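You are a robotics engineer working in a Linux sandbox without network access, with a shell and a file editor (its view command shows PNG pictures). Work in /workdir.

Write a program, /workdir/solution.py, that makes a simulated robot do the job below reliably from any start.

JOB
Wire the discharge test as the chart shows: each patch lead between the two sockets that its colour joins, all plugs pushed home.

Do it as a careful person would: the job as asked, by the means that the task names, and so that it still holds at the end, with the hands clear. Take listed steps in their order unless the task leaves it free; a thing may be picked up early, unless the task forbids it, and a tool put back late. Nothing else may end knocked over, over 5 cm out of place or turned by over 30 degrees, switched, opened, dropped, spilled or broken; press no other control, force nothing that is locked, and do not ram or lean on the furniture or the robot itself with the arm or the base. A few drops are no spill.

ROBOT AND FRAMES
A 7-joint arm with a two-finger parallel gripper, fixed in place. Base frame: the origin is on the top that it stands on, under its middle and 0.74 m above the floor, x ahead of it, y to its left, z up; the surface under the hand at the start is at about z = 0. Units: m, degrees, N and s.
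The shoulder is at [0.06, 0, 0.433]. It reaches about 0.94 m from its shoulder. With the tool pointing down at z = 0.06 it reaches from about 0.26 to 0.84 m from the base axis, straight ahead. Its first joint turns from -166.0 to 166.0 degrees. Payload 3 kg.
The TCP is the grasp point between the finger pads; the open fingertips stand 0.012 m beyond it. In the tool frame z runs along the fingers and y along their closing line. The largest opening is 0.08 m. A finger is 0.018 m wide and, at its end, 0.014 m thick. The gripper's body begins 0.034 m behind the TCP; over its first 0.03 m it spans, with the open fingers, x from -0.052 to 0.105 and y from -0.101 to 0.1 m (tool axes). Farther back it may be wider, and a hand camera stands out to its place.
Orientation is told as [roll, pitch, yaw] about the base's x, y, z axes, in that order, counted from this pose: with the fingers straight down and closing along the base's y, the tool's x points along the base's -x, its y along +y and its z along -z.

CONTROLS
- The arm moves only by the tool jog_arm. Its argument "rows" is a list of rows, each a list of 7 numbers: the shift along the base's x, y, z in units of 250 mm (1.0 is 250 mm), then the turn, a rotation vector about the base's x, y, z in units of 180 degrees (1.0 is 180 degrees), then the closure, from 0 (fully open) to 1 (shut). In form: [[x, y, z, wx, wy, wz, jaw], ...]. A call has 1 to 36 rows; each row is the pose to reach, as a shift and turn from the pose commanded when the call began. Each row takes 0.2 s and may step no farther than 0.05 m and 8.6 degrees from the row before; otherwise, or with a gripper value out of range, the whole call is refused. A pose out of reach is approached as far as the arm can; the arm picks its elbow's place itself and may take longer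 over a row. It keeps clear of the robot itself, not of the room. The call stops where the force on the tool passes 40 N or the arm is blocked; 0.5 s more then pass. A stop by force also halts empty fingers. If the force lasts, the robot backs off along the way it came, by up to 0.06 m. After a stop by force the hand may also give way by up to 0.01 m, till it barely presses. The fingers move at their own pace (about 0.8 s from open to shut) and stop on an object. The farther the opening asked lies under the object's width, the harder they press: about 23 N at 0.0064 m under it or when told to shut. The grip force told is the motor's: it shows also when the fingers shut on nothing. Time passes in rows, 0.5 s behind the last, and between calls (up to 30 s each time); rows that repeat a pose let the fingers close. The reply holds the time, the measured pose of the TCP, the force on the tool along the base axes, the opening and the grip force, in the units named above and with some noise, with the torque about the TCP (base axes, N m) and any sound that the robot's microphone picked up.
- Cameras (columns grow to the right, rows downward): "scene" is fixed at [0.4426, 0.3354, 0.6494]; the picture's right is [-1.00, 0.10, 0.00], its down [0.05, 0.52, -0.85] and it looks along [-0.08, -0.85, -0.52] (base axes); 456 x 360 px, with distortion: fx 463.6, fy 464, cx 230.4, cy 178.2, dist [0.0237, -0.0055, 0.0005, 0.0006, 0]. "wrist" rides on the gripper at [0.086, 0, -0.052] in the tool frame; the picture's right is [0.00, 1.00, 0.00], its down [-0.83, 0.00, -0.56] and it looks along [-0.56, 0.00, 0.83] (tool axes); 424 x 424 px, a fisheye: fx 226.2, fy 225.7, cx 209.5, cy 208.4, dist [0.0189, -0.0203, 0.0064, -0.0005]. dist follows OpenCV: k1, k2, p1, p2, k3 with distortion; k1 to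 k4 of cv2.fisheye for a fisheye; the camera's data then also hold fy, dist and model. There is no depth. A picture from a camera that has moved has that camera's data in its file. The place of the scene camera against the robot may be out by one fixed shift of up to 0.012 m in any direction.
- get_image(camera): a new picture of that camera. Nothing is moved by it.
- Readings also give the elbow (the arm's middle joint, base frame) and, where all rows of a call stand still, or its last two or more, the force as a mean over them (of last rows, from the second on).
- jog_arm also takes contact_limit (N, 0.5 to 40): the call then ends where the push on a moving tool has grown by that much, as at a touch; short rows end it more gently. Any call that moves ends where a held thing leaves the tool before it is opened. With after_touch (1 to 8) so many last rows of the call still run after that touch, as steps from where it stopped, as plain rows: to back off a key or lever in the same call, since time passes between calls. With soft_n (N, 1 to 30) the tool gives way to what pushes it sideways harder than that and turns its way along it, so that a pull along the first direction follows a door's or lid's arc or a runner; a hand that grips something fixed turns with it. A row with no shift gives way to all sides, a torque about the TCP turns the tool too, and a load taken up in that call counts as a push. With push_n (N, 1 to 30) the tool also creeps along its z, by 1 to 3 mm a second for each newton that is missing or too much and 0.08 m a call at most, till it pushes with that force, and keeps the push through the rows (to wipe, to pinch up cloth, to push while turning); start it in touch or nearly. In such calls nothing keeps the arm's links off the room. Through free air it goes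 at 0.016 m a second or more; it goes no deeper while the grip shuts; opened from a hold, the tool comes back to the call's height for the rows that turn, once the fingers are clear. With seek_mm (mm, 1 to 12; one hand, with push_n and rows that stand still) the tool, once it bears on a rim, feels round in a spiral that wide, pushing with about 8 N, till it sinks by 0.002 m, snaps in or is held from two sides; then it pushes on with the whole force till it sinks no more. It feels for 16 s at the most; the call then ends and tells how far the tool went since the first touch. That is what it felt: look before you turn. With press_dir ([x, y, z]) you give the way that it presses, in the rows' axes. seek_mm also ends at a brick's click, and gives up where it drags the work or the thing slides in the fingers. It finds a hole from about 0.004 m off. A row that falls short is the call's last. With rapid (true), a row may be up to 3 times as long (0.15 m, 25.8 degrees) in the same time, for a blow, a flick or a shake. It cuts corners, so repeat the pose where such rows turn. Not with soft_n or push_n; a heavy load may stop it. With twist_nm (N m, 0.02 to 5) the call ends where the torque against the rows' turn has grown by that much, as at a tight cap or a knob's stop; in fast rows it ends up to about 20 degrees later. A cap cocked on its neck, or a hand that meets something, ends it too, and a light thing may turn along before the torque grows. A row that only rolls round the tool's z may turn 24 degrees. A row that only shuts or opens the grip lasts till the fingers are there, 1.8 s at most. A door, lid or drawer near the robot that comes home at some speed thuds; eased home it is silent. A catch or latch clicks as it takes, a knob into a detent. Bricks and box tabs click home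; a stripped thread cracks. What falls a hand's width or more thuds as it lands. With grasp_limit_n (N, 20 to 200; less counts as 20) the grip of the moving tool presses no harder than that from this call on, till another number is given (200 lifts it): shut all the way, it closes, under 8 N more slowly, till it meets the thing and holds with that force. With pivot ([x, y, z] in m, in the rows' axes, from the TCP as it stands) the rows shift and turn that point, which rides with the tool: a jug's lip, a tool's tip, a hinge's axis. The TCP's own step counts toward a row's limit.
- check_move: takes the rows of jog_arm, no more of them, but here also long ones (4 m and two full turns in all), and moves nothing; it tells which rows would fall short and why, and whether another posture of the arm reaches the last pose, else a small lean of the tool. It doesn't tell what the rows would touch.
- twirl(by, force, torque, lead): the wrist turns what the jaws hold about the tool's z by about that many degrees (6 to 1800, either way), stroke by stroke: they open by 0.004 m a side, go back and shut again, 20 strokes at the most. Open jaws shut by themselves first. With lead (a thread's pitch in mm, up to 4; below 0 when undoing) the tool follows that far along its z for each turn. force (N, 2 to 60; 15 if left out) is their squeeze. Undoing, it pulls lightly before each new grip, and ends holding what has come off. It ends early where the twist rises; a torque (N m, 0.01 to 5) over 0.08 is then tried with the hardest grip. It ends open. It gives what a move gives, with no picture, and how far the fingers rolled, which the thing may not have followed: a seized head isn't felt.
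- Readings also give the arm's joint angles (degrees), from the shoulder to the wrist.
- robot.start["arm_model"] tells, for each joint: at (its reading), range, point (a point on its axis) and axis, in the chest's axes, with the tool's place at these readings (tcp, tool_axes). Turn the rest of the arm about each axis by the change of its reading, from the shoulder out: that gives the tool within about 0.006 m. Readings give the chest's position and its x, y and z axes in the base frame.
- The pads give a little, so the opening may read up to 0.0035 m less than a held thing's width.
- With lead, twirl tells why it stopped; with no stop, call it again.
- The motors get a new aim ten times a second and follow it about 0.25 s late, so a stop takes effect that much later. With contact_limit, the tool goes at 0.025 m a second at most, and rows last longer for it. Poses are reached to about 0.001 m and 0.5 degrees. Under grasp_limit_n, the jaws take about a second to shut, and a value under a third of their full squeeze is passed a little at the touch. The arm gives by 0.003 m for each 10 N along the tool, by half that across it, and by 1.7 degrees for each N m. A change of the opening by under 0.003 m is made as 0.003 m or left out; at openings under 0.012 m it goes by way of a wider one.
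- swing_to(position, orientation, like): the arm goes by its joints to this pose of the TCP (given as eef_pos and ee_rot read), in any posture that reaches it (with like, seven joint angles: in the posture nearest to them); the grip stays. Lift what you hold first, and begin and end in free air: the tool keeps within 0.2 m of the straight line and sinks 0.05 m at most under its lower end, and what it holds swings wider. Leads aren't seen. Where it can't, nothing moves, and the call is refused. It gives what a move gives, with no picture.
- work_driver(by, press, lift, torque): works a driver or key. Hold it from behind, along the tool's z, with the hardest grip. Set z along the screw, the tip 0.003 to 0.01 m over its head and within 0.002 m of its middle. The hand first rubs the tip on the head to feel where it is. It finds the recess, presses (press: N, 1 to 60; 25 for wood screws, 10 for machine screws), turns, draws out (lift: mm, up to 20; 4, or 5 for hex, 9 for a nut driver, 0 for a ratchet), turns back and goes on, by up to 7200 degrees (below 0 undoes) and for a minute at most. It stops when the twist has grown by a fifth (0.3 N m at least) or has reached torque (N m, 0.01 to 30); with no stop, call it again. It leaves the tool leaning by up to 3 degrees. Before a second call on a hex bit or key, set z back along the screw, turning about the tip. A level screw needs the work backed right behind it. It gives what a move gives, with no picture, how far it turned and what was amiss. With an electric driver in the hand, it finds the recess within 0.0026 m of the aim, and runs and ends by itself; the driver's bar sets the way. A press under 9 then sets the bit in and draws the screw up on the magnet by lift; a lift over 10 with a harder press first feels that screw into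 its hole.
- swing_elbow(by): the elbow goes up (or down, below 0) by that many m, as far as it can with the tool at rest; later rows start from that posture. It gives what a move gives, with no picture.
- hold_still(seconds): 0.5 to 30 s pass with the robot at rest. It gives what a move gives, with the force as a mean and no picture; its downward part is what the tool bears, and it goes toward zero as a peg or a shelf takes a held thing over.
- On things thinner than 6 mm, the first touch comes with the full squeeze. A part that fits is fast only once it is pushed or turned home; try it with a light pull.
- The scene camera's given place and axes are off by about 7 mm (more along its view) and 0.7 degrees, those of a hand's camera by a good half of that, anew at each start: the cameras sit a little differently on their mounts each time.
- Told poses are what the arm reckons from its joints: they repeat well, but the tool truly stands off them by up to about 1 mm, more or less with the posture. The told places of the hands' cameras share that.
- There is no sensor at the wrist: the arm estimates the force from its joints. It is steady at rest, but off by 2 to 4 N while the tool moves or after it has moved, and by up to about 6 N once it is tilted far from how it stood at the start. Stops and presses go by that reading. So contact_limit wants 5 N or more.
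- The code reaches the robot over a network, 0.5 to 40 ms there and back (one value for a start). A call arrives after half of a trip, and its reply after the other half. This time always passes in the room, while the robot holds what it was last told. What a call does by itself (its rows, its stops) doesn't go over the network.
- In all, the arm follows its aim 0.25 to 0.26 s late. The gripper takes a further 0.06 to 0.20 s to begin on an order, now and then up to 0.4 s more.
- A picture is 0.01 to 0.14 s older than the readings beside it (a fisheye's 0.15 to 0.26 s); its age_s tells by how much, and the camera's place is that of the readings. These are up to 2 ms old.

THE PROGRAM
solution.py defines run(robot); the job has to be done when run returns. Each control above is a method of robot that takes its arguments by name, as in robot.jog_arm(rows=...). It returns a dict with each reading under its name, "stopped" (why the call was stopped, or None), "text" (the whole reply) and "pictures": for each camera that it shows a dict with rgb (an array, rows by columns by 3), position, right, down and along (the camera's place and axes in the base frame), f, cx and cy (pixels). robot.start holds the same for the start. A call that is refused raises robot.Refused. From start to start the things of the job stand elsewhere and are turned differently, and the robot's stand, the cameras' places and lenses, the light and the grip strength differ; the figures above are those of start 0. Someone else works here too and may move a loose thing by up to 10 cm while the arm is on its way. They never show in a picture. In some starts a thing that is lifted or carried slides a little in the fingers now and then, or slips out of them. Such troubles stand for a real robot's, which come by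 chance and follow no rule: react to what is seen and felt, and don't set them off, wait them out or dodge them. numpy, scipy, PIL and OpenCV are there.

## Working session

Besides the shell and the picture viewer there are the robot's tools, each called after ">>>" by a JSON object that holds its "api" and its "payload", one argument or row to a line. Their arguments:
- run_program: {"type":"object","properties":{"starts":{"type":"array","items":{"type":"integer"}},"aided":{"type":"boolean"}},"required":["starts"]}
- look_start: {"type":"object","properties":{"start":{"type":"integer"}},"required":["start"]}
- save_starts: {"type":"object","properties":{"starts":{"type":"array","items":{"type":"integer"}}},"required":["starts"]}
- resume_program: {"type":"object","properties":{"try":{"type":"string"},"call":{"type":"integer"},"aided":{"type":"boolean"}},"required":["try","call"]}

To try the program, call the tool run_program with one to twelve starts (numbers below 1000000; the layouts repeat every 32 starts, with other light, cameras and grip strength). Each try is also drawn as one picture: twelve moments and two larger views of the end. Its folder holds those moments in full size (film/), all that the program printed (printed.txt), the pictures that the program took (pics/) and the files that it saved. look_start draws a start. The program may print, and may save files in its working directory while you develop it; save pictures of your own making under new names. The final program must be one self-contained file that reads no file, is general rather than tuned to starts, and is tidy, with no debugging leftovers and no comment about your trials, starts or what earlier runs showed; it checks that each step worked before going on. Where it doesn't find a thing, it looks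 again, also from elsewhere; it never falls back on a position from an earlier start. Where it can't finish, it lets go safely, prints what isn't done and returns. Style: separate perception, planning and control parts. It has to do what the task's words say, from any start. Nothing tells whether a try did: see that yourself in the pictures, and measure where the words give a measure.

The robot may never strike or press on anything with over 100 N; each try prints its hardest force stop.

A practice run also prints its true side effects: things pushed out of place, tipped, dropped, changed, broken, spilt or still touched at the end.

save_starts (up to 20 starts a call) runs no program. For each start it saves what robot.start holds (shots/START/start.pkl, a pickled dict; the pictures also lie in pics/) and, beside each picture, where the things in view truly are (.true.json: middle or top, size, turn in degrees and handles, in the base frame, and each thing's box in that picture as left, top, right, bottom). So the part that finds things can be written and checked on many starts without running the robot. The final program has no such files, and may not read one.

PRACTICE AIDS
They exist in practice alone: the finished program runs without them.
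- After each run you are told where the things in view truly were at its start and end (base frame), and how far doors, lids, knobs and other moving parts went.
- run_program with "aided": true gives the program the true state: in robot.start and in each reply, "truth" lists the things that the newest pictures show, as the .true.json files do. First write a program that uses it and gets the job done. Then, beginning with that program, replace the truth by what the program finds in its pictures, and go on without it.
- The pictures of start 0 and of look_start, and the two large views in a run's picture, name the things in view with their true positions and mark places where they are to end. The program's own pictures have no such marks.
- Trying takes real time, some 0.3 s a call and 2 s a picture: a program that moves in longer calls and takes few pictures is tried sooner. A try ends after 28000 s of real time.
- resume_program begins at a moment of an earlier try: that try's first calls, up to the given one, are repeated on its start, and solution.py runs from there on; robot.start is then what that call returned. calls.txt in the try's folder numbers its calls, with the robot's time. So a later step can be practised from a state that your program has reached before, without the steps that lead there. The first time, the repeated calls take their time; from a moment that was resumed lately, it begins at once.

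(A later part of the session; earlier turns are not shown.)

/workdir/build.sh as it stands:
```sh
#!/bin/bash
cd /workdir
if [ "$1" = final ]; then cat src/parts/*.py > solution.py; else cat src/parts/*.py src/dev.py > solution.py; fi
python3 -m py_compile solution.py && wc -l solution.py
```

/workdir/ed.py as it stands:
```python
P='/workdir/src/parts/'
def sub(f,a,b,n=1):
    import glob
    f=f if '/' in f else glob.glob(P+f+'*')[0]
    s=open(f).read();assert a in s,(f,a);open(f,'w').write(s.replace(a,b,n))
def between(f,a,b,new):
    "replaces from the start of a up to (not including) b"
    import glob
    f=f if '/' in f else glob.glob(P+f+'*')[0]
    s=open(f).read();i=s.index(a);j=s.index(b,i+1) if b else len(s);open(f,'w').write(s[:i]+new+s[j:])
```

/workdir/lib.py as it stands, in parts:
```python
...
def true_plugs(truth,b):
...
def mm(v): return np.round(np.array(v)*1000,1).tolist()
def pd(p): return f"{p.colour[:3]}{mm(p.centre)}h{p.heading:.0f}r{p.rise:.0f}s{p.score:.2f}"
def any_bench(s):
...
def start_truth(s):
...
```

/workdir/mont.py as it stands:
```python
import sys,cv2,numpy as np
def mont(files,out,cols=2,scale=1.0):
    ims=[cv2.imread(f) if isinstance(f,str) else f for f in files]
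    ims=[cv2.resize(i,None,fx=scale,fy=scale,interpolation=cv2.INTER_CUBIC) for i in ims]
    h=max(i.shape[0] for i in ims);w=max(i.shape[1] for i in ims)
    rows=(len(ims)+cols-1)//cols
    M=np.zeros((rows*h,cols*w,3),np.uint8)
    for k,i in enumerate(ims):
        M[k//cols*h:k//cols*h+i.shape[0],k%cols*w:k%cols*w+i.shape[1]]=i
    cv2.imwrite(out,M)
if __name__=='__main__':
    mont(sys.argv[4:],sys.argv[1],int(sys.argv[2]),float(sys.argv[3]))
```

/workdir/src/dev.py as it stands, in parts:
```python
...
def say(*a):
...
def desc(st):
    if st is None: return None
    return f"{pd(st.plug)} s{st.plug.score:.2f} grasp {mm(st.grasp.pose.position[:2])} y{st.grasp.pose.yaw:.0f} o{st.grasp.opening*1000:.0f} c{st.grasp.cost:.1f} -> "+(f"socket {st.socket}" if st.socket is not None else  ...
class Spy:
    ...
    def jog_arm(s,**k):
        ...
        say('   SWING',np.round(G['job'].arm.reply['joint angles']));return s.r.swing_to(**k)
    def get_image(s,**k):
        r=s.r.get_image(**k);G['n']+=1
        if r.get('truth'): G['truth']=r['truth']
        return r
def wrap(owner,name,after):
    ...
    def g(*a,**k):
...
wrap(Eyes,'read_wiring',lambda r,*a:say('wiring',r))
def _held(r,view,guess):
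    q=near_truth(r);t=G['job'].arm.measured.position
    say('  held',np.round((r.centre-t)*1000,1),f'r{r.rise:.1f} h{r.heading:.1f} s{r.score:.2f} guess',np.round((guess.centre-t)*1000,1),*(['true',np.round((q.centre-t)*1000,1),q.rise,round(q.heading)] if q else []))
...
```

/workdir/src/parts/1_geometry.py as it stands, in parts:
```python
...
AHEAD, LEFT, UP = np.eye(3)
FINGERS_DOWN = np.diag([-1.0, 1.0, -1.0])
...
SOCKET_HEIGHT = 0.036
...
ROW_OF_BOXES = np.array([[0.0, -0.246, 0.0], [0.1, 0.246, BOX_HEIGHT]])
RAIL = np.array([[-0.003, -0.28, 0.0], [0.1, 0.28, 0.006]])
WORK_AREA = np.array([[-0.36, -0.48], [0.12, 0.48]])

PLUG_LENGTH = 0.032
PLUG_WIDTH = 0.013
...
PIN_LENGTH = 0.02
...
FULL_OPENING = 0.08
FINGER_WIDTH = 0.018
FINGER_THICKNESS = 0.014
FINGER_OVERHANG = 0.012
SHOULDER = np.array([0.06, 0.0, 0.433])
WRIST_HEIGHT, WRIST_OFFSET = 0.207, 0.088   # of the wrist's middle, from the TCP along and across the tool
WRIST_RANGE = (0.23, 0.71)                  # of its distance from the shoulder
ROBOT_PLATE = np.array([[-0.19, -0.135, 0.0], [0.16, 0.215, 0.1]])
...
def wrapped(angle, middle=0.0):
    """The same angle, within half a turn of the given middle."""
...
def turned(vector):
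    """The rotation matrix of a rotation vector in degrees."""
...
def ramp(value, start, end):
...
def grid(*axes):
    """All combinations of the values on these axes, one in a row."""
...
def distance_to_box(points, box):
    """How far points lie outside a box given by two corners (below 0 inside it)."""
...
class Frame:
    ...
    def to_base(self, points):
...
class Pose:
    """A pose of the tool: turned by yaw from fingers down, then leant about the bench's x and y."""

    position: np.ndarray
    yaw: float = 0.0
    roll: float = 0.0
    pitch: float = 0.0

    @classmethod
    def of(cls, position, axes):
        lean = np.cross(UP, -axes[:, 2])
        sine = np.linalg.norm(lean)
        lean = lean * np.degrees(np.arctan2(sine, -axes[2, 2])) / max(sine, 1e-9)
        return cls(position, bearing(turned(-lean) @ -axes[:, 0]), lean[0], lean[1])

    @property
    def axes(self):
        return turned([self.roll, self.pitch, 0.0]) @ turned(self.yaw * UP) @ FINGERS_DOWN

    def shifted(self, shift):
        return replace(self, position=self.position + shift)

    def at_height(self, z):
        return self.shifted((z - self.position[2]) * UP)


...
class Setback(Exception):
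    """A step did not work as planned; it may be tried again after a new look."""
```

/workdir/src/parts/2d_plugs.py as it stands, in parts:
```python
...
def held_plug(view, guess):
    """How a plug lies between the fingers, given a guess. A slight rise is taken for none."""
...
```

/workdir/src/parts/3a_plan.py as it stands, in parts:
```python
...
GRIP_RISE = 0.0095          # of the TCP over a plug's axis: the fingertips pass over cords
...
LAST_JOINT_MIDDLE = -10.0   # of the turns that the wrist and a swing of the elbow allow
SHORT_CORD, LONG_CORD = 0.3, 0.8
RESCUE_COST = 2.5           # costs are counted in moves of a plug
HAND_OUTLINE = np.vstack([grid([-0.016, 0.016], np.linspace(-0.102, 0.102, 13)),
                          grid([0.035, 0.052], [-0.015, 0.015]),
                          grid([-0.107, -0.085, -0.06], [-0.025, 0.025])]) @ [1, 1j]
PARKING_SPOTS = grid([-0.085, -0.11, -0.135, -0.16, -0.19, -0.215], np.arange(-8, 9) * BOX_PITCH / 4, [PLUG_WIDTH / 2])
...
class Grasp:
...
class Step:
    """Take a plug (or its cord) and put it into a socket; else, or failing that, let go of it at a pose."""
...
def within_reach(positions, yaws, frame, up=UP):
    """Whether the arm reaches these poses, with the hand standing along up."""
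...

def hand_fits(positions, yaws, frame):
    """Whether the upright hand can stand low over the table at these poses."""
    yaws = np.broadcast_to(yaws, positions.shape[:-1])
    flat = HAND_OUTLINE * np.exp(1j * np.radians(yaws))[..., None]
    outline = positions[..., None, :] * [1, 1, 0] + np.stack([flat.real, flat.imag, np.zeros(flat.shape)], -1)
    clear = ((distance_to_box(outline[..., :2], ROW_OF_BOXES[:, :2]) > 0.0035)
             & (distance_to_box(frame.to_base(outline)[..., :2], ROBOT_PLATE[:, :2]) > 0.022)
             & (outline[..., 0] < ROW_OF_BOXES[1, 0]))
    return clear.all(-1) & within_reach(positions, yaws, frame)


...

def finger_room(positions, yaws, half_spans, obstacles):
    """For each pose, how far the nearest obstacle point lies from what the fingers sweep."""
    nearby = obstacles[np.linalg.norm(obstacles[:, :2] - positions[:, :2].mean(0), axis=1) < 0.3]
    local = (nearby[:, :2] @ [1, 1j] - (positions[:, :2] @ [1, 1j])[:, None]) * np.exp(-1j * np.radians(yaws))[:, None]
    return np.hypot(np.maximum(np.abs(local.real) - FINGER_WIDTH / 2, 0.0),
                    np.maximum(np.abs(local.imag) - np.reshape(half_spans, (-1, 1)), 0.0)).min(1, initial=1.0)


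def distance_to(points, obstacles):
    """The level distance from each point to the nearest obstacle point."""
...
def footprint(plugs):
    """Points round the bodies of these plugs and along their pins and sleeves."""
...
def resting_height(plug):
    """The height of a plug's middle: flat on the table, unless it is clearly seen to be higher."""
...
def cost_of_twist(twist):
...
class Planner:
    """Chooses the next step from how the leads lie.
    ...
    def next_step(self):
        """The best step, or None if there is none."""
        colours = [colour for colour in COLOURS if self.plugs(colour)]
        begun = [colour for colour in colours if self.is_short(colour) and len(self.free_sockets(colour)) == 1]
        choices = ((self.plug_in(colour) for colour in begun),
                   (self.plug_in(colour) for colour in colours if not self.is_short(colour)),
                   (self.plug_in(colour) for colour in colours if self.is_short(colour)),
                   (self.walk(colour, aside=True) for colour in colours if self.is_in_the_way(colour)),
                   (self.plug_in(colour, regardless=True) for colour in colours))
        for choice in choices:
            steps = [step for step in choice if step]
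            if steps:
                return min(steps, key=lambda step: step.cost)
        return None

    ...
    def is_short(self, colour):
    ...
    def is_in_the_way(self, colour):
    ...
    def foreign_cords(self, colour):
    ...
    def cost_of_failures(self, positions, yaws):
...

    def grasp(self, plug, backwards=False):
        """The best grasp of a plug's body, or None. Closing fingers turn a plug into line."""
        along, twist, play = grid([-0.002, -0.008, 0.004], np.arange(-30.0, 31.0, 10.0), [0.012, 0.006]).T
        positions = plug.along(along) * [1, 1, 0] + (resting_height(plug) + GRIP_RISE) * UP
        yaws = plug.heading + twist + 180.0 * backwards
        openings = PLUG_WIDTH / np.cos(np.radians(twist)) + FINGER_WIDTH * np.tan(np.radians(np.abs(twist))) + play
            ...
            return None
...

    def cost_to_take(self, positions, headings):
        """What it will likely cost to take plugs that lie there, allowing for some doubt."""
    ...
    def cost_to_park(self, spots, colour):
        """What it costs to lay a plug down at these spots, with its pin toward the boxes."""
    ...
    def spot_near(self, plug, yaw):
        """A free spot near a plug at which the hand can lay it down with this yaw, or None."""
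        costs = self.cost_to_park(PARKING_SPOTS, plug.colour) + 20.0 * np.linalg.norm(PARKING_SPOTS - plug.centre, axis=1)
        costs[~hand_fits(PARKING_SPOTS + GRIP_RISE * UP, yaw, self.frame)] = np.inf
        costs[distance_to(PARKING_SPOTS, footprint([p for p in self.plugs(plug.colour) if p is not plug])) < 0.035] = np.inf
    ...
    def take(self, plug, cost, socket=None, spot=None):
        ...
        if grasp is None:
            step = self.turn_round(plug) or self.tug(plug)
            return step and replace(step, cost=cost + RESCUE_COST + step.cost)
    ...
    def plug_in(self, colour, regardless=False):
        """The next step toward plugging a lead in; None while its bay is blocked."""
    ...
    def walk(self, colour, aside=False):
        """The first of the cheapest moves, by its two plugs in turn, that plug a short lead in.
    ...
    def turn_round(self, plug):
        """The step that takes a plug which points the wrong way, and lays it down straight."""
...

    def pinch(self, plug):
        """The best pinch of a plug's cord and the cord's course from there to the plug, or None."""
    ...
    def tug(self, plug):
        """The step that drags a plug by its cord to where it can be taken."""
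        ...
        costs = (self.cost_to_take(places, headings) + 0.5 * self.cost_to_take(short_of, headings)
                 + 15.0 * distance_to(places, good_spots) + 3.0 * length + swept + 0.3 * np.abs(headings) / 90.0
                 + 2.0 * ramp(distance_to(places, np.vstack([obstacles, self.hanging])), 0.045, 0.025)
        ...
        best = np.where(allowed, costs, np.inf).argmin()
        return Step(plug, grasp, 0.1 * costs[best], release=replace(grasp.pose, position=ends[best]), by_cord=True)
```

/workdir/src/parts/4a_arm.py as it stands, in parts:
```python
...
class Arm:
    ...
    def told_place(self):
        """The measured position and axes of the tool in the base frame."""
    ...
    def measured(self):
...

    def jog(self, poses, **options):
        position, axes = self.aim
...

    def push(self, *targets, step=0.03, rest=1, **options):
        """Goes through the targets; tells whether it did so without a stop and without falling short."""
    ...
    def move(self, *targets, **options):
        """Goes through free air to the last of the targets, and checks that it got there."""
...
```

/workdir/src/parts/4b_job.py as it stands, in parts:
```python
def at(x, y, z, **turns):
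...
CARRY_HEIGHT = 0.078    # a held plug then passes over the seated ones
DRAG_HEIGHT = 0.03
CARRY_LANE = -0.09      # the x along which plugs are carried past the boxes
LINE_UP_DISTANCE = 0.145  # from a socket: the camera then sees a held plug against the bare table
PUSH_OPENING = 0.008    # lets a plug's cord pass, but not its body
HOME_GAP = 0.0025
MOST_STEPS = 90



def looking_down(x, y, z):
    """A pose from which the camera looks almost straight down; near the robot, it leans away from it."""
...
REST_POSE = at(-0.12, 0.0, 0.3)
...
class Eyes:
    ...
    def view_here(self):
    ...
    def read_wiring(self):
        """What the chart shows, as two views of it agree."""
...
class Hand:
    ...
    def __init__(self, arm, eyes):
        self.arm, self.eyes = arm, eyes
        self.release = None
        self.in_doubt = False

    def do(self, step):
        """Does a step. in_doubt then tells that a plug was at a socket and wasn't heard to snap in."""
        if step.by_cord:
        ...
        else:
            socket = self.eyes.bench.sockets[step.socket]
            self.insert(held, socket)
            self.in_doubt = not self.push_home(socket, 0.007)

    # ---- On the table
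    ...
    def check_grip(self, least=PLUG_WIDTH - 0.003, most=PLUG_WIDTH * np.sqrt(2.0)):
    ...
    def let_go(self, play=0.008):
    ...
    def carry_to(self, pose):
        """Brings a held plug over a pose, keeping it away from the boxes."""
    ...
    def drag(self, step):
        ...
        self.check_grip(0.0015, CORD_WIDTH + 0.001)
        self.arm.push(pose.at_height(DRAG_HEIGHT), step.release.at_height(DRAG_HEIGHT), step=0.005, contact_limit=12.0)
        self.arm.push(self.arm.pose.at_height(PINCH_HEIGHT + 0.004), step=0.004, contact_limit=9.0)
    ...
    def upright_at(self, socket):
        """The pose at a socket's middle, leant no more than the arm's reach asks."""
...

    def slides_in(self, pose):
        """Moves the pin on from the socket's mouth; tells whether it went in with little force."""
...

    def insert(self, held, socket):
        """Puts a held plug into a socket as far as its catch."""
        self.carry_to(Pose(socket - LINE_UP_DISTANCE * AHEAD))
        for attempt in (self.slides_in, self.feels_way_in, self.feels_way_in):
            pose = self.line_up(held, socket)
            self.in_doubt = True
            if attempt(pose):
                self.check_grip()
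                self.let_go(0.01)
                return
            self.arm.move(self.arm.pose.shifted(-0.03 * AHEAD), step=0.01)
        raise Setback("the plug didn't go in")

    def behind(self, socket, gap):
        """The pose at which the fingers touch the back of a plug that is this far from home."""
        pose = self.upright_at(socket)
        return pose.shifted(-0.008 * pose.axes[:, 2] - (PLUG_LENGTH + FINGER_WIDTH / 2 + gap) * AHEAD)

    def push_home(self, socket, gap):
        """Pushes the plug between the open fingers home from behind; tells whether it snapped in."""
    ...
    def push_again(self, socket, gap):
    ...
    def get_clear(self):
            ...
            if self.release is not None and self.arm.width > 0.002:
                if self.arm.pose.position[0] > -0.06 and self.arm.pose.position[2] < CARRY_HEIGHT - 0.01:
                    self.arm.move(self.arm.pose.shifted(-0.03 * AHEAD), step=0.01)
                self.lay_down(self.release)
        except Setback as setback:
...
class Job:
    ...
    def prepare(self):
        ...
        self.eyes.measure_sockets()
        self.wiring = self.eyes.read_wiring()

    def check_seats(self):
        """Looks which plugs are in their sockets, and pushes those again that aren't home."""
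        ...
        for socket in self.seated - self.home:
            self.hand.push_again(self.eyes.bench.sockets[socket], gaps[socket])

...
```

```bash
cd /workdir && cat > /tmp/e1.py <<'EOF'
exec(open('/workdir/ed.py').read())
sub('1_','''FINGER_OVERHANG = 0.012
''','''FINGER_OVERHANG = 0.012
HAND_HEIGHT = 0.034                         # of the gripper's body over the TCP
''')
sub('1_','WORK_AREA = np.array([[-0.36, -0.48], [0.12, 0.48]])','WORK_AREA = np.array([[-0.38, -0.42], [0.08, 0.42]])')
sub('1_','''    @property
    def axes(self):
        return turned([self.roll, self.pitch, 0.0]) @ turned(self.yaw * UP) @ FINGERS_DOWN
''','''    @property
    def axes(self):
        return turned([self.roll, self.pitch, 0.0]) @ turned(self.yaw * UP) @ FINGERS_DOWN
''')
between('3a','def hand_fits(','def finger_room(','''def hand_outline(positions, yaws, lean):
    """Points round the underside of the gripper's body at these poses."""
    flat = HAND_OUTLINE * np.exp(1j * np.radians(np.broadcast_to(yaws, positions.shape[:-1])))[..., None]
    return positions[..., None, :] + np.stack([flat.real, flat.imag, np.full(flat.shape, HAND_HEIGHT)], -1) @ lean.T


def hand_fits(positions, yaws, frame, lean=np.eye(3)):
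    """Whether the hand can stand low over the table at these poses."""
    outline = hand_outline(positions, yaws, lean)
    clear = ((distance_to_box(outline[..., :2], ROW_OF_BOXES[:, :2]) > 0.0035)
             & (distance_to_box(frame.to_base(outline)[..., :2], ROBOT_PLATE[:, :2]) > 0.022)
             & (outline[..., 0] < ROW_OF_BOXES[1, 0]) & (outline[..., 2] > 0.015))
    return clear.all(-1) & within_reach(positions, yaws, frame, lean @ UP)


def least_height(yaws, half_spans, lean):
    """How low the TCP may go before a fingertip touches the table."""
    slope = (lean[2, :2] @ [1, 1j]) * np.exp(-1j * np.radians(yaws))
    return FINGER_OVERHANG * lean[2, 2] + np.abs(slope.real) * FINGER_WIDTH / 2 + np.abs(slope.imag) * half_spans


def line_up_pose(socket, frame):
    """The pose nearest to a socket's lane at which a held plug can be looked at."""
    places = socket + grid([-LINE_UP_DISTANCE], sorted(np.arange(-20, 21) * 0.01, key=abs), [GRIP_RISE])
    return Pose(places[hand_fits(places, 0.0, frame).argmax()])


''')
sub('3a','''SHORT_CORD, LONG_CORD = 0.3, 0.8
''','''LINE_UP_DISTANCE = 0.145    # from a socket: the camera then sees a held plug against the bare table
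LEANS = [(7, 0), (0, -8), (7, -8), (12, 0), (0, -14), (12, -8), (7, -14), (16, 0), (16, -8), (12, -14), (20, 0), (19, -7)]
SHORT_CORD, LONG_CORD = 0.3, 0.8
''')
sub('4b','''LINE_UP_DISTANCE = 0.145  # from a socket: the camera then sees a held plug against the bare table
''','''MOUTH_DISTANCE = 0.05   # of the TCP from a socket, when the held plug's pin is well clear of it
''')
sub('4b','DRAG_HEIGHT = 0.03\n','')
between('3a','    def grasp(self, plug','    def cost_to_take(','''    def grasp(self, plug, backwards=False, roll=0.0, pitch=0.0):
        """The best grasp of a plug's body, or None. Closing fingers turn a plug into line."""
        along, twist, play = grid([-0.002, -0.008, -0.011, 0.004], np.arange(-30.0, 31.0, 10.0), [0.012, 0.006]).T
        yaws = plug.heading + twist + 180.0 * backwards
        openings = PLUG_WIDTH / np.cos(np.radians(twist)) + FINGER_WIDTH * np.tan(np.radians(np.abs(twist))) + play
        spans = openings / 2 + FINGER_THICKNESS
        lean, usual_height = turned([roll, pitch, 0.0]), resting_height(plug) + GRIP_RISE
        heights = np.maximum(usual_height, least_height(yaws, spans, lean) + 0.0005)
        positions = (plug.along(along) + FINGER_OVERHANG * lean @ UP) * [1, 1, 0] + np.outer(heights, UP)
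        neighbours = [other for other in self.loose if np.linalg.norm(other.centre - plug.centre) > 0.008]
        room = np.minimum(finger_room(positions, yaws, spans, footprint(neighbours)),
                          finger_room(positions, yaws, spans + 0.016, self.hanging))
        costs = (cost_of_twist(twist) + 50.0 * np.abs(along + 0.002) + 0.15 * (play < 0.01) + 0.7 * ramp(room, 0.005, 0.001)
                 + 0.2 * (finger_room(positions, yaws, spans, self.foreign_cords(plug.colour)) == 0.0)
                 + 200.0 * (heights - usual_height) + self.cost_of_failures(positions, yaws))
        outline = hand_outline(positions, yaws, lean)
        on_seated = ((outline[..., 2] < SOCKET_HEIGHT + 0.01) & (distance_to(outline, self.hanging) < 0.015)).any(1)
        costs[(room < 0.001) | on_seated | ~hand_fits(positions, yaws, self.frame, lean)] = np.inf
        best = costs.argmin()
        unwinds = backwards or wrapped(yaws[best], 100.0) < 200.0
        if costs[best] > RESCUE_COST or plug.score == 0.0 or not unwinds:
            return None
        return Grasp(Pose(positions[best], yaws[best], roll, pitch), openings[best], costs[best])

''')
sub('3a','''        costs = self.cost_to_park(PARKING_SPOTS, plug.colour) + 20.0 * np.linalg.norm(PARKING_SPOTS - plug.centre, axis=1)
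''','''        reach = 0.125 if self.is_short(plug.colour) else 0.25
        costs = self.cost_to_park(PARKING_SPOTS, plug.colour) + 2.5 * np.linalg.norm(PARKING_SPOTS - plug.centre, axis=1) / reach
''')
sub('3a','step = self.turn_round(plug) or self.tug(plug)','step = self.turn_round(plug) or self.fetch(plug) or self.tug(plug)')
sub('3a','''    def pinch(self, plug):''','''    def fetch(self, plug):
        """The step that takes a plug with the hand leant, and lays it down where that isn't needed."""
        grasps = [self.grasp(plug, roll=roll, pitch=pitch) for roll, pitch in LEANS]
        grasp = min(filter(None, grasps), key=lambda g: g.cost + np.hypot(g.pose.roll, g.pose.pitch) / 20.0, default=None)
        spot = self.spot_near(plug, 0.0)
        return None if grasp is None or spot is None else Step(plug, grasp, 0.0, release=Pose(spot + GRIP_RISE * UP))

    def pinch(self, plug):''')
sub('3a','''        choices = ((self.plug_in(colour) for colour in begun),
                   (self.plug_in(colour) for colour in colours if not self.is_short(colour)),
                   (self.plug_in(colour) for colour in colours if self.is_short(colour)),
                   (self.walk(colour, aside=True) for colour in colours if self.is_in_the_way(colour)),
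''','''        for_long = [self.plug_in(colour) for colour in colours if not self.is_short(colour)]
        choices = ((self.plug_in(colour) for colour in begun),
                   (step for step in for_long if step and not step.by_cord),
                   (self.plug_in(colour) for colour in colours if self.is_short(colour)),
                   (self.walk(colour, aside=True) for colour in colours if self.is_in_the_way(colour)),
                   for_long,
''')
sub('3a','''        return Step(plug, grasp, 0.1 * costs[best], release=replace(grasp.pose, position=ends[best]), by_cord=True)''',
'''        release = replace(grasp.pose, position=ends[best]).at_height(np.clip(0.35 * links.sum(), 0.03, 0.06))
        return Step(plug, grasp, 0.1 * costs[best], release=release, by_cord=True)''')
sub('3a','''+ 15.0 * distance_to(places, good_spots) + 3.0 * length +''','''+ 15.0 * distance_to(places, good_spots) + 3.0 * length + 3.0 * np.maximum(-pulls[:, 0], 0.0) +''')

# arm
between('4a','    def jog(self','    def push(','''    def rows(self, poses):
        position, axes = self.aim
        return [[*((self.frame.to_base(pose.position) - position) / 0.25).tolist(),
                 *(Rotation.from_matrix(self.frame.axes @ pose.axes @ axes.T).as_rotvec() / np.pi).tolist(),
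                 float(1.0 - self.opening / FULL_OPENING)] for pose in poses]

    def can_reach(self, poses):
        return "would fall short" not in self.robot.check_move(rows=self.rows(poses))["text"]

    def jog(self, poses, **options):
        self.reply = self.robot.jog_arm(rows=self.rows(poses), **options)
        self.cut_short = bool(self.reply["stopped"]) or "out of reach" in self.reply["text"]
        if self.cut_short or "push_n" in options:
            self.aim = self.told_place()
        else:
            self.aim = self.frame.to_base(poses[-1].position), self.frame.axes @ poses[-1].axes

''')
# hand
sub('4b','''        self.release = None
        self.in_doubt = False

''','''        self.release = None
        self.in_doubt = False
        self.rolls = []

''')
sub('4b','''            socket = self.eyes.bench.sockets[step.socket]
            self.insert(held, socket)
            self.in_doubt = not self.push_home(socket, 0.007)
''','''            self.insert(held, step.socket)
            self.in_doubt = not self.push_home(step.socket, 0.007)
''')
between('4b','        self.arm.push(pose.at_height(DRAG_HEIGHT)','    def slides_in(','''        self.arm.push(pose.at_height(step.release.position[2]), step.release, step=0.005, contact_limit=12.0)
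        self.let_go(0.025)

    # ---- At the sockets

    def reaches(self, place, roll):
        """Whether the arm gets all the way to the socket at this place, with the hand rolled about the pin."""
        lean = turned(roll * AHEAD) @ UP
        poses = [Pose(place + 0.006 * lean - distance * AHEAD, roll=roll) for distance in (MOUTH_DISTANCE + 0.008, 0.04, 0.02)]
        return (all(within_reach(pose.position, 0.0, self.arm.frame, lean) for pose in poses)
                and self.arm.can_reach([poses[0].at_height(0.2), *poses]))

    def choose_rolls(self):
        """Finds for each socket the least roll that brings it into reach and the hand clear of the robot."""
        self.arm.move(REST_POSE)
        for place in self.eyes.bench.sockets:
            rolls = np.sign(place[1]) * np.array([0.0, 5.0, 10.0, 14.0, 18.0])
            self.rolls.append(next((roll for roll in rolls if self.reaches(place, roll)), rolls[-1]))

    def at_socket(self, socket):
        return Pose(self.eyes.bench.sockets[socket], roll=self.rolls[socket])

    def change_lane(self, pose):
        """If a pose lies to one side, goes over the seated plugs to above it."""
        if abs(pose.position[1] - self.arm.pose.position[1]) > 0.008:
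            self.arm.move(self.arm.pose.at_height(CARRY_HEIGHT), pose.at_height(CARRY_HEIGHT), step=0.025)

    def back_off(self):
        beyond = self.arm.pose.position[0] + MOUTH_DISTANCE
        if beyond > 0.0 and self.arm.pose.position[2] < CARRY_HEIGHT - 0.01:
            self.arm.move(self.arm.pose.shifted(-beyond * AHEAD), step=0.01)

    def line_up(self, held, socket):
        """Looks how the plug lies in the fingers; gives the pose that puts its tip at the socket."""
        self.arm.move(line_up_pose(self.eyes.bench.sockets[socket], self.arm.frame), step=0.02, rest=2)
        self.check_grip()
        tcp, on_edge = self.arm.measured.position, self.arm.width > 1.12 * PLUG_WIDTH
        plug = held_plug(self.eyes.view_here(), replace(held, centre=tcp + held.centre, roll=45.0 * on_edge))
        if plug.score < 0.5 or not -14.0 < plug.rise < 11.0 or tcp[2] - plug.centre[2] < 0.004:
            raise Setback("the plug lies badly in the fingers")
        tip = replace(plug, heading=0.0).along(PLUG_LENGTH / 2 + PIN_LENGTH) - tcp
        pose = replace(self.at_socket(socket), pitch=np.clip(plug.rise, -12.0, 7.0))
        return pose.shifted(-pose.axes @ FINGERS_DOWN @ tip)

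''')
between('4b','    def insert(self','    def behind(','''    def insert(self, held, socket):
        """Puts a held plug into a socket as far as its catch."""
        look_out = line_up_pose(self.eyes.bench.sockets[socket], self.arm.frame)
        self.carry_to(look_out)
        for attempt in (self.slides_in, self.feels_way_in, self.feels_way_in):
            pose = self.line_up(held, socket)
            self.change_lane(pose.shifted(-0.012 * AHEAD))
            self.arm.move(pose.shifted(-0.012 * AHEAD), step=0.02, rest=0)
            self.in_doubt = True
            if attempt(pose):
                self.check_grip()
                self.let_go(0.01)
                return
            self.back_off()
            self.change_lane(look_out)
        raise Setback("the plug didn't go in")

''')
sub('4b','pose = self.upright_at(socket)\n','pose = self.at_socket(socket)\n')
sub('4b','''                if self.arm.pose.position[0] > -0.06 and self.arm.pose.position[2] < CARRY_HEIGHT - 0.01:
                    self.arm.move(self.arm.pose.shifted(-0.03 * AHEAD), step=0.01)
''','''                self.back_off()
''')
sub('4b','self.hand.push_again(self.eyes.bench.sockets[socket], gaps[socket])','self.hand.push_again(socket, gaps[socket])')
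sub('4b','''        self.wiring = self.eyes.read_wiring()
''','''        self.wiring = self.eyes.read_wiring()
        self.hand.choose_rolls()
''')
sub('4b','MOST_STEPS = 90\n\n\n\n','MOST_STEPS = 90\n\n\n')
sub('/workdir/src/dev.py','''    def get_image(s,**k):''','''    def check_move(s,**k):
        G['n']+=1;return s.r.check_move(**k)
    def get_image(s,**k):''')
sub('/workdir/src/dev.py','''def _held(''','''wrap(Hand,'choose_rolls',lambda r,h:say('rolls',[int(x) for x in h.rolls]))
def _held(''')
sub('/workdir/src/dev.py',''' y{st.grasp.pose.yaw:.0f} o{''',''' y{st.grasp.pose.yaw:.0f}{'' if st.grasp.pose.roll==st.grasp.pose.pitch==0 else f' LEAN{st.grasp.pose.roll},{st.grasp.pose.pitch}'} o{''')
EOF
python3 /tmp/e1.py && ./build.sh && cat > t_first.py <<'EOF'
exec(open('lib.py').read())
W={'red': [1, 2], 'yellow': [3, 4], 'blue': [5, 6], 'black': [0, 7]}
class T:
    def cord_points(s,c): return np.zeros((0,2))
for s in range(16):
    b=any_bench(s);P=[replace(p,score=1) for p in true_plugs(start_truth(s),b)]
    pl=Planner(b,W,set(),P,T(),[]);out=[]
    for p in P:
        if pl.grasp(p) is None:
            st=pl.fetch(p)
            out.append(pd(p)[:-10]+(' none' if st is None else f" lean {st.grasp.pose.roll},{st.grasp.pose.pitch} z{st.grasp.pose.position[2]*1000:.1f} c{st.grasp.cost:.1f} -> {mm(st.release.position[:2])}"))
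    print(s,[round(line_up_pose(b.sockets[k],b.frame).position[1]*1000) for k in (0,6,7)],out)
EOF
python3 t_first.py
```

```text
1703 solution.py
0 [218, -157, -168] []
1 [218, -148, -148] ['bla[11.8, -317.3, 7.0] none']
2 [198, -158, -218] ['bla[-184.7, -320.6, 7.0]h none']
3 [217, -158, -167] ['bla[-112.1, -288.3, 7.0 none']
4 [217, -157, -217] ['bla[-53.6, 278.2, 7.0] lean 12,0 z17.9 c0.4 -> [-160.0, 218.8]']
5 [218, -158, -157] ['bla[-52.8, 277.2, 7.0]h lean 7,0 z16.0 c0.0 -> [-85.0, 250.0]']
6 [208, -158, -218] ['red[-41.2, -136.6, 7.0] lean 0,-8 z16.0 c0.4 -> [-85.0, -125.0]', 'bla[-115.0, 262.5, 7.0 lean 20,0 z21.9 c1.3 -> [-160.0, 187.5]']
7 [218, -158, -218] []
8 [218, -158, -208] ['bla[-172.7, 266.5, 7.0] lean 20,0 z21.4 c1.2 -> [-190.0, 187.5]']
9 [208, -158, -208] ['bla[-147.7, 247.1, 7.0 lean 16,0 z18.6 c0.7 -> [-160.0, 187.5]']
10 [218, -158, -158] ['bla[-73.3, -331.4, 7.0 none']
11 [218, -158, -178] ['bla[-39.9, 311.5, 7.0] lean 20,0 z20.0 c0.9 -> [-85.0, 250.0]']
12 [218, -157, -177] ['bla[-70.8, 307.6, 7.0 lean 20,0 z19.9 c0.9 -> [-85.0, 250.0]']
13 [218, -158, -208] ['bla[-63.8, -282.1, 7.0] none']
14 [218, -158, -207] ['bla[-176.2, -237.1, 7.0]h none']
15 [218, -108, -108] ['bla[-60.3, -196.8, 7.0] none', 'bla[-7.2, 310.2, 7.0] lean 7,0 z16.0 c0.1 -> [-85.0, 250.0]']
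```

>>> {"api": "run_program", "payload": {
  "starts": [4,8,1,15],
  "aided": true
}}

```text
start 4: the program ran to its end; ended at 798 s after 568 calls; force stops 0; side effects: none; picture: runs/018_start4/film.png
truly, at the start (base frame, m): red patch lead middle [0.127, 0.469, 0.003]; red banana plug middle [0.227, 0.446, 0.007], turned -122.0 degrees; red banana plug middle [0.195, 0.391, 0.007], turned -121.0 degrees; yellow patch lead middle [0.434, 0.645, 0.003]; yellow banana plug middle [0.511, 0.577, 0.007], turned -149.0 degrees; yellow banana plug middle [0.456, 0.544, 0.007], turned -149.0 degrees; blue patch lead middle [0.234, 0.458, 0.003]; blue banana plug middle [0.335, 0.44, 0.007], turned -118.0 degrees; blue banana plug middle [0.305, 0.383, 0.007], turned -118.0 degrees; black patch lead middle [0.255, 0.588, 0.002]; black banana plug middle [0.135, 0.324, 0.007], turned -142.0 degrees; black banana plug middle [0.558, 0.613, 0.007], turned -142.0 degrees
truly, at the end (base frame, m): red patch lead middle [0.201, 0.556, 0.005]; red banana plug middle [0.287, 0.481, 0.007], turned -149.0 degrees; red banana plug middle [0.221, 0.469, 0.007], turned -137.0 degrees; yellow patch lead middle [0.317, 0.456, 0.023]; yellow banana plug middle [0.41, 0.413, 0.036], turned -135.0 degrees; yellow banana plug middle [0.364, 0.367, 0.036], turned -135.0 degrees; blue patch lead middle [0.23, 0.368, 0.02]; blue banana plug middle [0.322, 0.325, 0.036], turned -135.0 degrees; blue banana plug middle [0.276, 0.279, 0.036], turned -135.0 degrees; black patch lead middle [0.26, 0.507, 0.012]; black banana plug middle [0.234, 0.237, 0.036], turned -135.0 degrees; black banana plug middle [0.541, 0.544, 0.036], turned -135.0 degrees;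 wiring chart middle [0.519, 0.193, 0.133], turned -139.0 degrees
Not done: the red, yellow, blue, black lead(s). steps 23 setbacks 6 t 798 cpu 72

start 8: the program ran to its end; ended at 846 s after 574 calls; force stops 0; side effects: none; picture: runs/018_start8/film.png
truly, at the start (base frame, m): red patch lead middle [0.249, 0.394, 0.003]; red banana plug middle [0.339, 0.344, 0.007], turned -138.0 degrees; red banana plug middle [0.292, 0.301, 0.007], turned -138.0 degrees; yellow patch lead middle [0.388, 0.594, 0.003]; yellow banana plug middle [0.483, 0.554, 0.007], turned -130.0 degrees; yellow banana plug middle [0.441, 0.506, 0.007], turned -130.0 degrees; blue patch lead middle [0.287, 0.505, 0.003]; blue banana plug middle [0.384, 0.47, 0.007], turned -128.0 degrees; blue banana plug middle [0.345, 0.419, 0.007], turned -128.0 degrees; black patch lead middle [0.252, 0.558, 0.002]; black banana plug middle [0.232, 0.26, 0.007], turned -125.0 degrees; black banana plug middle [0.526, 0.677, 0.007], turned -125.0 degrees
truly, at the end (base frame, m): red patch lead middle [0.214, 0.539, 0.004]; red banana plug middle [0.34, 0.515, 0.007], turned -108.0 degrees; red banana plug middle [0.212, 0.43, 0.007], turned -152.0 degrees; yellow patch lead middle [0.389, 0.456, 0.02]; yellow banana plug middle [0.481, 0.413, 0.036], turned -135.0 degrees; yellow banana plug middle [0.435, 0.367, 0.036], turned -135.0 degrees; blue patch lead middle [0.269, 0.439, 0.006]; blue banana plug middle [0.345, 0.382, 0.01], turned 53.0 degrees; blue banana plug middle [0.32, 0.368, 0.007], turned 19.0 degrees; black patch lead middle [0.311, 0.483, 0.01]; black banana plug middle [0.304, 0.237, 0.036], turned -135.0 degrees; black banana plug middle [0.612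, 0.544, 0.036], turned -135.0 degrees; wiring chart middle [0.712, 0.304, 0.133], turned -130.0 degrees
Not done: the red, blue lead(s). steps 23 setbacks 6 t 846 cpu 94

start 1: the program ran to its end; ended at 1008 s after 662 calls; force stops 0; side effects: none; picture: runs/018_start1/film.png
truly, at the start (base frame, m): red patch lead middle [0.232, 0.326, 0.005]; red banana plug middle [0.312, 0.26, 0.007], turned -147.0 degrees; red banana plug middle [0.258, 0.227, 0.007], turned -148.0 degrees; yellow patch lead middle [0.456, 0.436, 0.003]; yellow banana plug middle [0.536, 0.372, 0.007], turned -146.0 degrees; yellow banana plug middle [0.483, 0.337, 0.007], turned -146.0 degrees; blue patch lead middle [0.311, 0.358, 0.006]; blue banana plug middle [0.411, 0.327, 0.007], turned -124.0 degrees; blue banana plug middle [0.37, 0.276, 0.007], turned -124.0 degrees; black patch lead middle [0.289, 0.302, 0.002]; black banana plug middle [0.27, 0.004, 0.007], turned -125.0 degrees; black banana plug middle [0.562, 0.422, 0.007], turned -125.0 degrees; wiring chart middle [0.596, 0.035, 0.133], turned -132.0 degrees
truly, at the end (base frame, m): red patch lead middle [0.477, 0.404, 0.019]; red banana plug middle [0.57, 0.36, 0.036], turned -135.0 degrees; red banana plug middle [0.524, 0.314, 0.036], turned -135.0 degrees; yellow patch lead middle [0.433, 0.313, 0.029]; yellow banana plug middle [0.481, 0.272, 0.036], turned 45.0 degrees; yellow banana plug middle [0.435, 0.226, 0.036], turned -135.0 degrees; blue patch lead middle [0.308, 0.231, 0.021]; blue banana plug middle [0.393, 0.184, 0.036], turned -135.0 degrees; blue banana plug middle [0.347, 0.138, 0.036], turned -135.0 degrees; black patch lead middle [0.354, 0.308, 0.015]; black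 banana plug middle [0.303, 0.096, 0.036], turned -135.0 degrees; black banana plug middle [0.612, 0.403, 0.036], turned -135.0 degrees; wiring chart middle [0.596, 0.035, 0.133], turned -132.0 degrees
All leads are wired as the chart shows. steps 22 setbacks 2 t 1008 cpu 94

start 15: the program ran to its end; ended at 954 s after 658 calls; force stops 4, the hardest at 59 N; side effects: none; picture: runs/018_start15/film.png
truly, at the start (base frame, m): red patch lead middle [0.209, 0.442, 0.004]; red banana plug middle [0.306, 0.406, 0.007], turned -129.0 degrees; red banana plug middle [0.266, 0.356, 0.007], turned -130.0 degrees; yellow patch lead middle [0.406, 0.494, 0.005]; yellow banana plug middle [0.497, 0.445, 0.007], turned -136.0 degrees; yellow banana plug middle [0.451, 0.401, 0.007], turned -136.0 degrees; blue patch lead middle [0.261, 0.329, 0.007]; blue banana plug middle [0.356, 0.293, 0.007], turned -128.0 degrees; blue banana plug middle [0.317, 0.243, 0.007], turned -128.0 degrees; black patch lead middle [0.353, 0.455, 0.002]; black banana plug middle [0.253, 0.174, 0.007], turned -141.0 degrees; black banana plug middle [0.649, 0.495, 0.007], turned -141.0 degrees; wiring chart middle [0.595, 0.118, 0.133], turned -132.0 degrees
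truly, at the end (base frame, m): red patch lead middle [0.284, 0.487, 0.005]; red banana plug middle [0.345, 0.395, 0.007], turned -159.0 degrees; red banana plug middle [0.298, 0.403, 0.007], turned -143.0 degrees; yellow patch lead middle [0.382, 0.39, 0.024]; yellow banana plug middle [0.443, 0.31, 0.036], turned -135.0 degrees; yellow banana plug middle [0.409, 0.302, 0.007], turned -137.0 degrees; blue patch lead middle [0.264, 0.262, 0.023]; blue banana plug middle [0.357, 0.219, 0.036], turned -135.0 degrees; blue banana plug middle [0.311, 0.173, 0.036], turned -135.0 degrees; black patch lead middle [0.335, 0.45, 0.006]; black banana plug middle [0.253, 0.174, 0.007], turned -141.0 degrees; black banana plug middle [0.577, 0.438, 0.036], turned -135.0 degrees; wiring chart middle [0.595, 0.118, 0.133], turned -132.0 degrees
Not done: the red, yellow, blue, black lead(s). steps 31 setbacks 5 t 954 cpu 101
```

```bash
cd /workdir && cat > show.py <<'EOF'
import sys,re
# condensed log: only the eventful lines
f=open(f'runs/{sys.argv[1]}/log.txt').read().split('\n')
lo=int(sys.argv[2]) if len(sys.argv)>2 else 0; hi=int(sys.argv[3]) if len(sys.argv)>3 else 10**9
full=len(sys.argv)>4
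for l in f:
    m=re.match(r'\[(\d+) ',l)
    if not m or not lo<=int(m[1])<=hi: continue
    if 'wiring' in l or "'heard: snap'" in l or 'slide True' in l: continue
    if 'the force on the tool changed' in l and not full: continue
    if '  held' in l and ' r0.0' in l and not full: continue
    if 'survey' in l and not full:
        if 'BAD' not in l: continue
        l=l[:l.index('survey')+9]+l[l.index('BAD'):]
    l=re.sub(r' t\d+ ',' ',l);l=l.replace(', ',',');l=re.sub(r' J \[.*','',l);l=re.sub(r' s0\.9\d| s1\.00| o25| c0\.0','',l)
    l=re.sub(r' grasp \[[^\]]*\]','',l) if 'CORD' not in l else l
    print(l[:330 if full else 200])
EOF
python3 show.py 018_start4; python3 show.py 018_start1
```

```text
[38 p12] rolls [0,0,0,0,0,0,0,-18]
[44 p15] STEP bla[-147,-225,6]h-7 y-7 -> socket 7 cost 1.0
[80 p20] STEP red[-169,-77,7]h14 y14 c0.2 -> [-192,0] y0 cost 2.0
[97 p24] STEP red[-151,-133,7]h-14 y-14 -> [-192,-62] y0 cost 1.0
[114 p28] STEP blu[-69,-66,7]h17 y17 -> socket 6 cost 2.5
[129 p30]   slide False [2.3 0.2 0.7] [-17.  -1.   2.] roll-0 pitch0
[137 p31]    ! ['stopped in row 2: it sank and bears again,or is held from two sides; '] [-31,-159,42] [ 0. -2.  1.] 0.0121
[137 p31]   feel False [ 8.2 -0.2 -2.6] [ 0. -2.  1.] roll-0 pitch0
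[145 p32]    ! ['stopped in row 2: it sank and bears again,or is held from two sides; '] [-31,-159,42] [-1. -1.  1.] 0.0121
[145 p32]   feel False [ 7.6 -0.  -2.9] [-1. -1.  1.] roll-0 pitch0
[146 p32] PRINT Setback: the plug didn't go in
[160 p36] gaps {7: -0.4}
[166 p39] STEP red[-171,-85,7]h-10r2 y-10 c0.2 -> [-192,-62] y0 cost 1.4
[183 p43] STEP blu[-78,-91,7]h26 y26 -> socket 6 cost 2.4
[192 p45]   held [  1.2   1.2 -14.5] r16.0 h1.0 guess [ 1.2  0.  -9.5] true [ -0.2   0.  -12.6] 20 1
[192 p45] PRINT Setback: the plug lies badly in the fingers
[203 p48] STEP blu[-82,-92,7]h13 y13 c0.7 -> socket 6 cost 3.1
[240 p53] STEP blu[-86,-26,7]h43 y43 -> socket 5 cost 1.0
[277 p58] STEP yel[-76,160,8]h-14 y-14 -> [-87,62] y0 cost 4.8
[294 p62] STEP yel[-60,210,8]h28 y18 o28 c0.1 -> [-112,125] y0 cost 3.5
[311 p66] STEP bla[-54,277,8]h-5 y-5 LEAN12,0 c0.4 -> [-85,219] y0 cost 3.5
[328 p70] STEP bla[-84,219,6]h-20 y-20 -> socket 0 cost 1.0
[366 p75] STEP yel[-87,63,7]h-0 y-0 -> socket 4 cost 2.4
[403 p80] survey 3 BAD red[-161,-5,13]h7r18s0.96 true red[-162,-4,17]h-0r21
[403 p80] STEP yel[-107,117,7]h53 y53 -> socket 3 cost 1.0
[440 p85] STEP red[-153,-2,11]h-10r16 y-10 c0.2 -> [-192,94] y0 cost 5.3
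[444 p86] PRINT Setback: something was in the fingers' way
[451 p89] STEP red[-154,-3,11]h-12r17 y-22 o28 c1.0 -> [-192,94] y0 cost 6.1
[455 p90] PRINT Setback: something was in the fingers' way
[474 p99] STEP red[-189,-46,7]h3 y3 -> [-192,-62] y0 cost 6.4
[491 p103] STEP red[-190,-63,7]h-5 y-5 -> [-192,-62] y0 cost 6.2
[508 p107] STEP red[-189,-63,7]h-6 y-6 -> [-192,-62] y0 cost 6.3
[514 p108]    ! ['stopped in row 5: the held thing left the tool; the commanded pose is '] [-191,-64,77] [ 1. -2. -1.] 0.0
[514 p108] PRINT Setback: the arm was stopped on its way
[522 p111] STEP red[-182,-66,7]h-12 y-12 c0.7 -> [-192,-62] y0 cost 7.0
[539 p115] STEP red[-189,-62,7]h-2 y8 o28 c0.8 -> [-192,-62] y0 cost 7.1
[556 p119] STEP red[-154,-3,10]h-14r16 y-14 c1.9 -> [-192,94] y0 cost 7.1
[560 p120] PRINT Setback: something was in the fingers' way
[567 p123] STEP red[-190,-62,7]h-2 y8 o28 c0.8 -> [-192,-62] y0 cost 7.1
[567 p123] PRINT Stopped: dev cap
[568 p123] PRINT Not done: the red,yellow,blue,black lead(s).
[568 p123] truth red[-152,-5,7]h-14 red[-191,-63,7]h-2 yel[-17,31,36]h-0 yel[-17,-34,36]h-0 blu[-17,-94,36]h-0 blu[-18,-159,36]h-0 bla[-18,-218,36]h-0 bla[-17,216,36]h-0
[36 p12] rolls [0,0,0,0,0,0,0,-10]
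[37 p12]    SWING [ 149.   15. -102.  144.   22.   42.   75.]
[43 p15] STEP bla[-63,193,5]h10 s0.81 y10 -> socket 0 cost 1.0
[80 p20] STEP blu[-97,-45,8]h11 y11 -> [-192,-31] y0 cost 3.6
[97 p24] STEP blu[-127,20,7]h-18 y-18 -> [-192,31] y0 cost 1.6
[114 p28] STEP yel[-47,144,8]h-11 y-11 c0.4 -> [-112,125] y0 cost 4.1
[131 p32] survey 3 BAD yel[-85,124,12]h-14r-11s0.96 true yel[-88,125,8]h-14r-16
[131 p32] STEP yel[-67,84,8]h-20 y-20 c0.2 -> socket 4 cost 3.6
[166 p37] STEP blu[-168,3,7]h-12 y-12 c0.3 -> [-192,31] y0 cost 1.8
[183 p41] STEP yel[-91,79,12]h68r-9 y48 o32 c0.7 -> socket 3 cost 1.7
[192 p43]   held [ 1.6  0.1 -9.5] r-9.9 h-0.8 s0.84 guess [ 1.6  0.  -9.3] true [  1.7   0.5 -12.5] -15 0
[197 p43]   slide False [-1.   0.1  0.6] [-16.  -3.  -0.] roll0 pitch-10
[200 p44]   held [ 1.6 -0.2 -9.8] r-9.3 h-0.1 s0.84 guess [ 1.6  0.  -9.3] true [  1.7   0.3 -12.7] -15 0
[205 p44]    ! ['stopped in row 2: it sank and bears again,or is held from two sides; '] [-34,33,49] [-0. -1.  0.] 0.0122
[205 p44]   feel False [5.6 0.1 3.3] [-0. -1.  0.] roll0 pitch-9
[208 p45]   held [ 1.6  0.2 -9.9] r-9.5 h0.3 s0.79 guess [ 1.6  0.  -9.3] true [  1.6  -0.1 -13. ] -15 0
[213 p45]    ! ['stopped in row 2: it sank and bears again,or is held from two sides; '] [-34,33,50] [-2. -2. -0.] 0.0122
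[213 p45]   feel False [4.9 0.8 3.7] [-2. -2. -0.] roll0 pitch-10
[214 p45] PRINT Setback: the plug didn't go in
[228 p49] gaps {0: -0.7,4: 0.0}
[234 p52] STEP yel[-71,77,10]h61r-2 y31 o37 c1.3 -> socket 3 cost 2.3
[248 p54]   slide False [-3.8  0.   0.8] [-20.  -2.   5.] roll0 pitch0
[256 p55]    ! ['stopped in row 2: it sank and bears again,or is held from two sides; '] [-29,33,48] [-3. -0. -1.] 0.0122
[256 p55]   feel False [9.1 0.1 2.3] [-3. -0. -1.] roll0 pitch0
[264 p56]    ! ['stopped in row 2: it sank and bears again,or is held from two sides; '] [-31,33,46] [-1. -1. -1.] 0.0122
[264 p56]   feel False [7.4 0.1 1.6] [-1. -1. -1.] roll0 pitch0
[265 p56] PRINT Setback: the plug didn't go in
[279 p60] gaps {0: -1.0,4: 0.2}
[297 p69] survey 9 BAD yel[-67,63,11]h40r-7s0.95 true yel[-68,63,8]h47r6
[297 p69] STEP yel[-67,63,11]h40r-7 y30 o28 c1.0 -> socket 3 cost 2.0
[306 p71]   held [ 2.  -0.1 -7.4] r-7.8 h-0.3 guess [ 2.   0.  -8.9] true [  1.9  -1.  -11.5] 5 6
[335 p74] STEP bla[25,-308,7]h13r3 grasp [-192,-117] y-77 o16 c3.2 -> [-292,56] y-77 CORD cost 4.2
[355 p78] STEP red[-209,-20,9]h-55 y-45 o28 c0.3 -> [-217,125] y0 cost 7.2
[372 p82] STEP red[-263,-35,9]h-48 y-38 o28 c0.3 -> [-192,-31] y0 cost 5.3
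[389 p86] STEP red[-212,116,7]h40 s0.84 y40 c0.2 -> [-162,156] y0 cost 4.1
[406 p90] STEP red[-185,-19,8]h-47 y-47 c0.2 -> socket 2 cost 2.3
[415 p92]   held [ 2.5 -0.2 -8.8] r-5.6 h-0.6 guess [ 2.5  0.  -9.2] true [-1.1 -0.1 -8.5] -4 0
[443 p95] STEP red[-154,165,7]h44 y44 c0.2 -> socket 1 cost 1.2
[480 p100] survey 3 BAD bla[-75,-214,5]h-18s0.95 true bla[-80,-212,7]h-17
[480 p100] STEP blu[-193,32,8]h42r3 y52 o28 c0.3 -> [-192,-94] y0 cost 5.8
[497 p104] survey 3 BAD bla[-75,-214,3]h-5s0.96 true bla[-80,-213,7]h-4
[497 p104] STEP blu[-199,73,8]h40r2 s0.87 y40 c0.2 -> [-192,-31] y0 cost 4.4
[514 p108] STEP blu[-188,-90,7]h-16 y-16 c0.2 -> [-87,-156] y0 cost 3.4
[526 p109]    SWING [113.  -9. -68. 144. -13.  40. 100.]
[532 p112] STEP blu[-155,-23,7]h44 y44 c0.2 -> socket 5 cost 2.3
[567 p117] STEP blu[-67,-171,8]h3 y3 -> socket 6 cost 1.0
[603 p122] STEP bla[-74,-220,5]h30 grasp [-189,-171] y223 o16 c2.1 -> [-189,79] y223 CORD cost 3.8
[622 p126] STEP bla[-143,-121,5]h-59r2 s0.80 y-49 o28 c0.3 -> socket 7 cost 1.3
[659 p132] gaps {0: -0.9,1: -0.8,2: -0.5,3: -0.7,4: 0.1,5: 0.5,6: -0.2,7: 1.8}
[660 p132] PRINT All leads are wired as the chart shows.
[660 p132] truth red[-18,158,36]h-0 red[-18,93,36]h-0 yel[2,33,36]h180 yel[-19,-32,36]h-0 blu[-19,-92,36]h-0 blu[-19,-157,36]h-0 bla[-21,-218,36]h-0 bla[-19,218,36]h-0
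```

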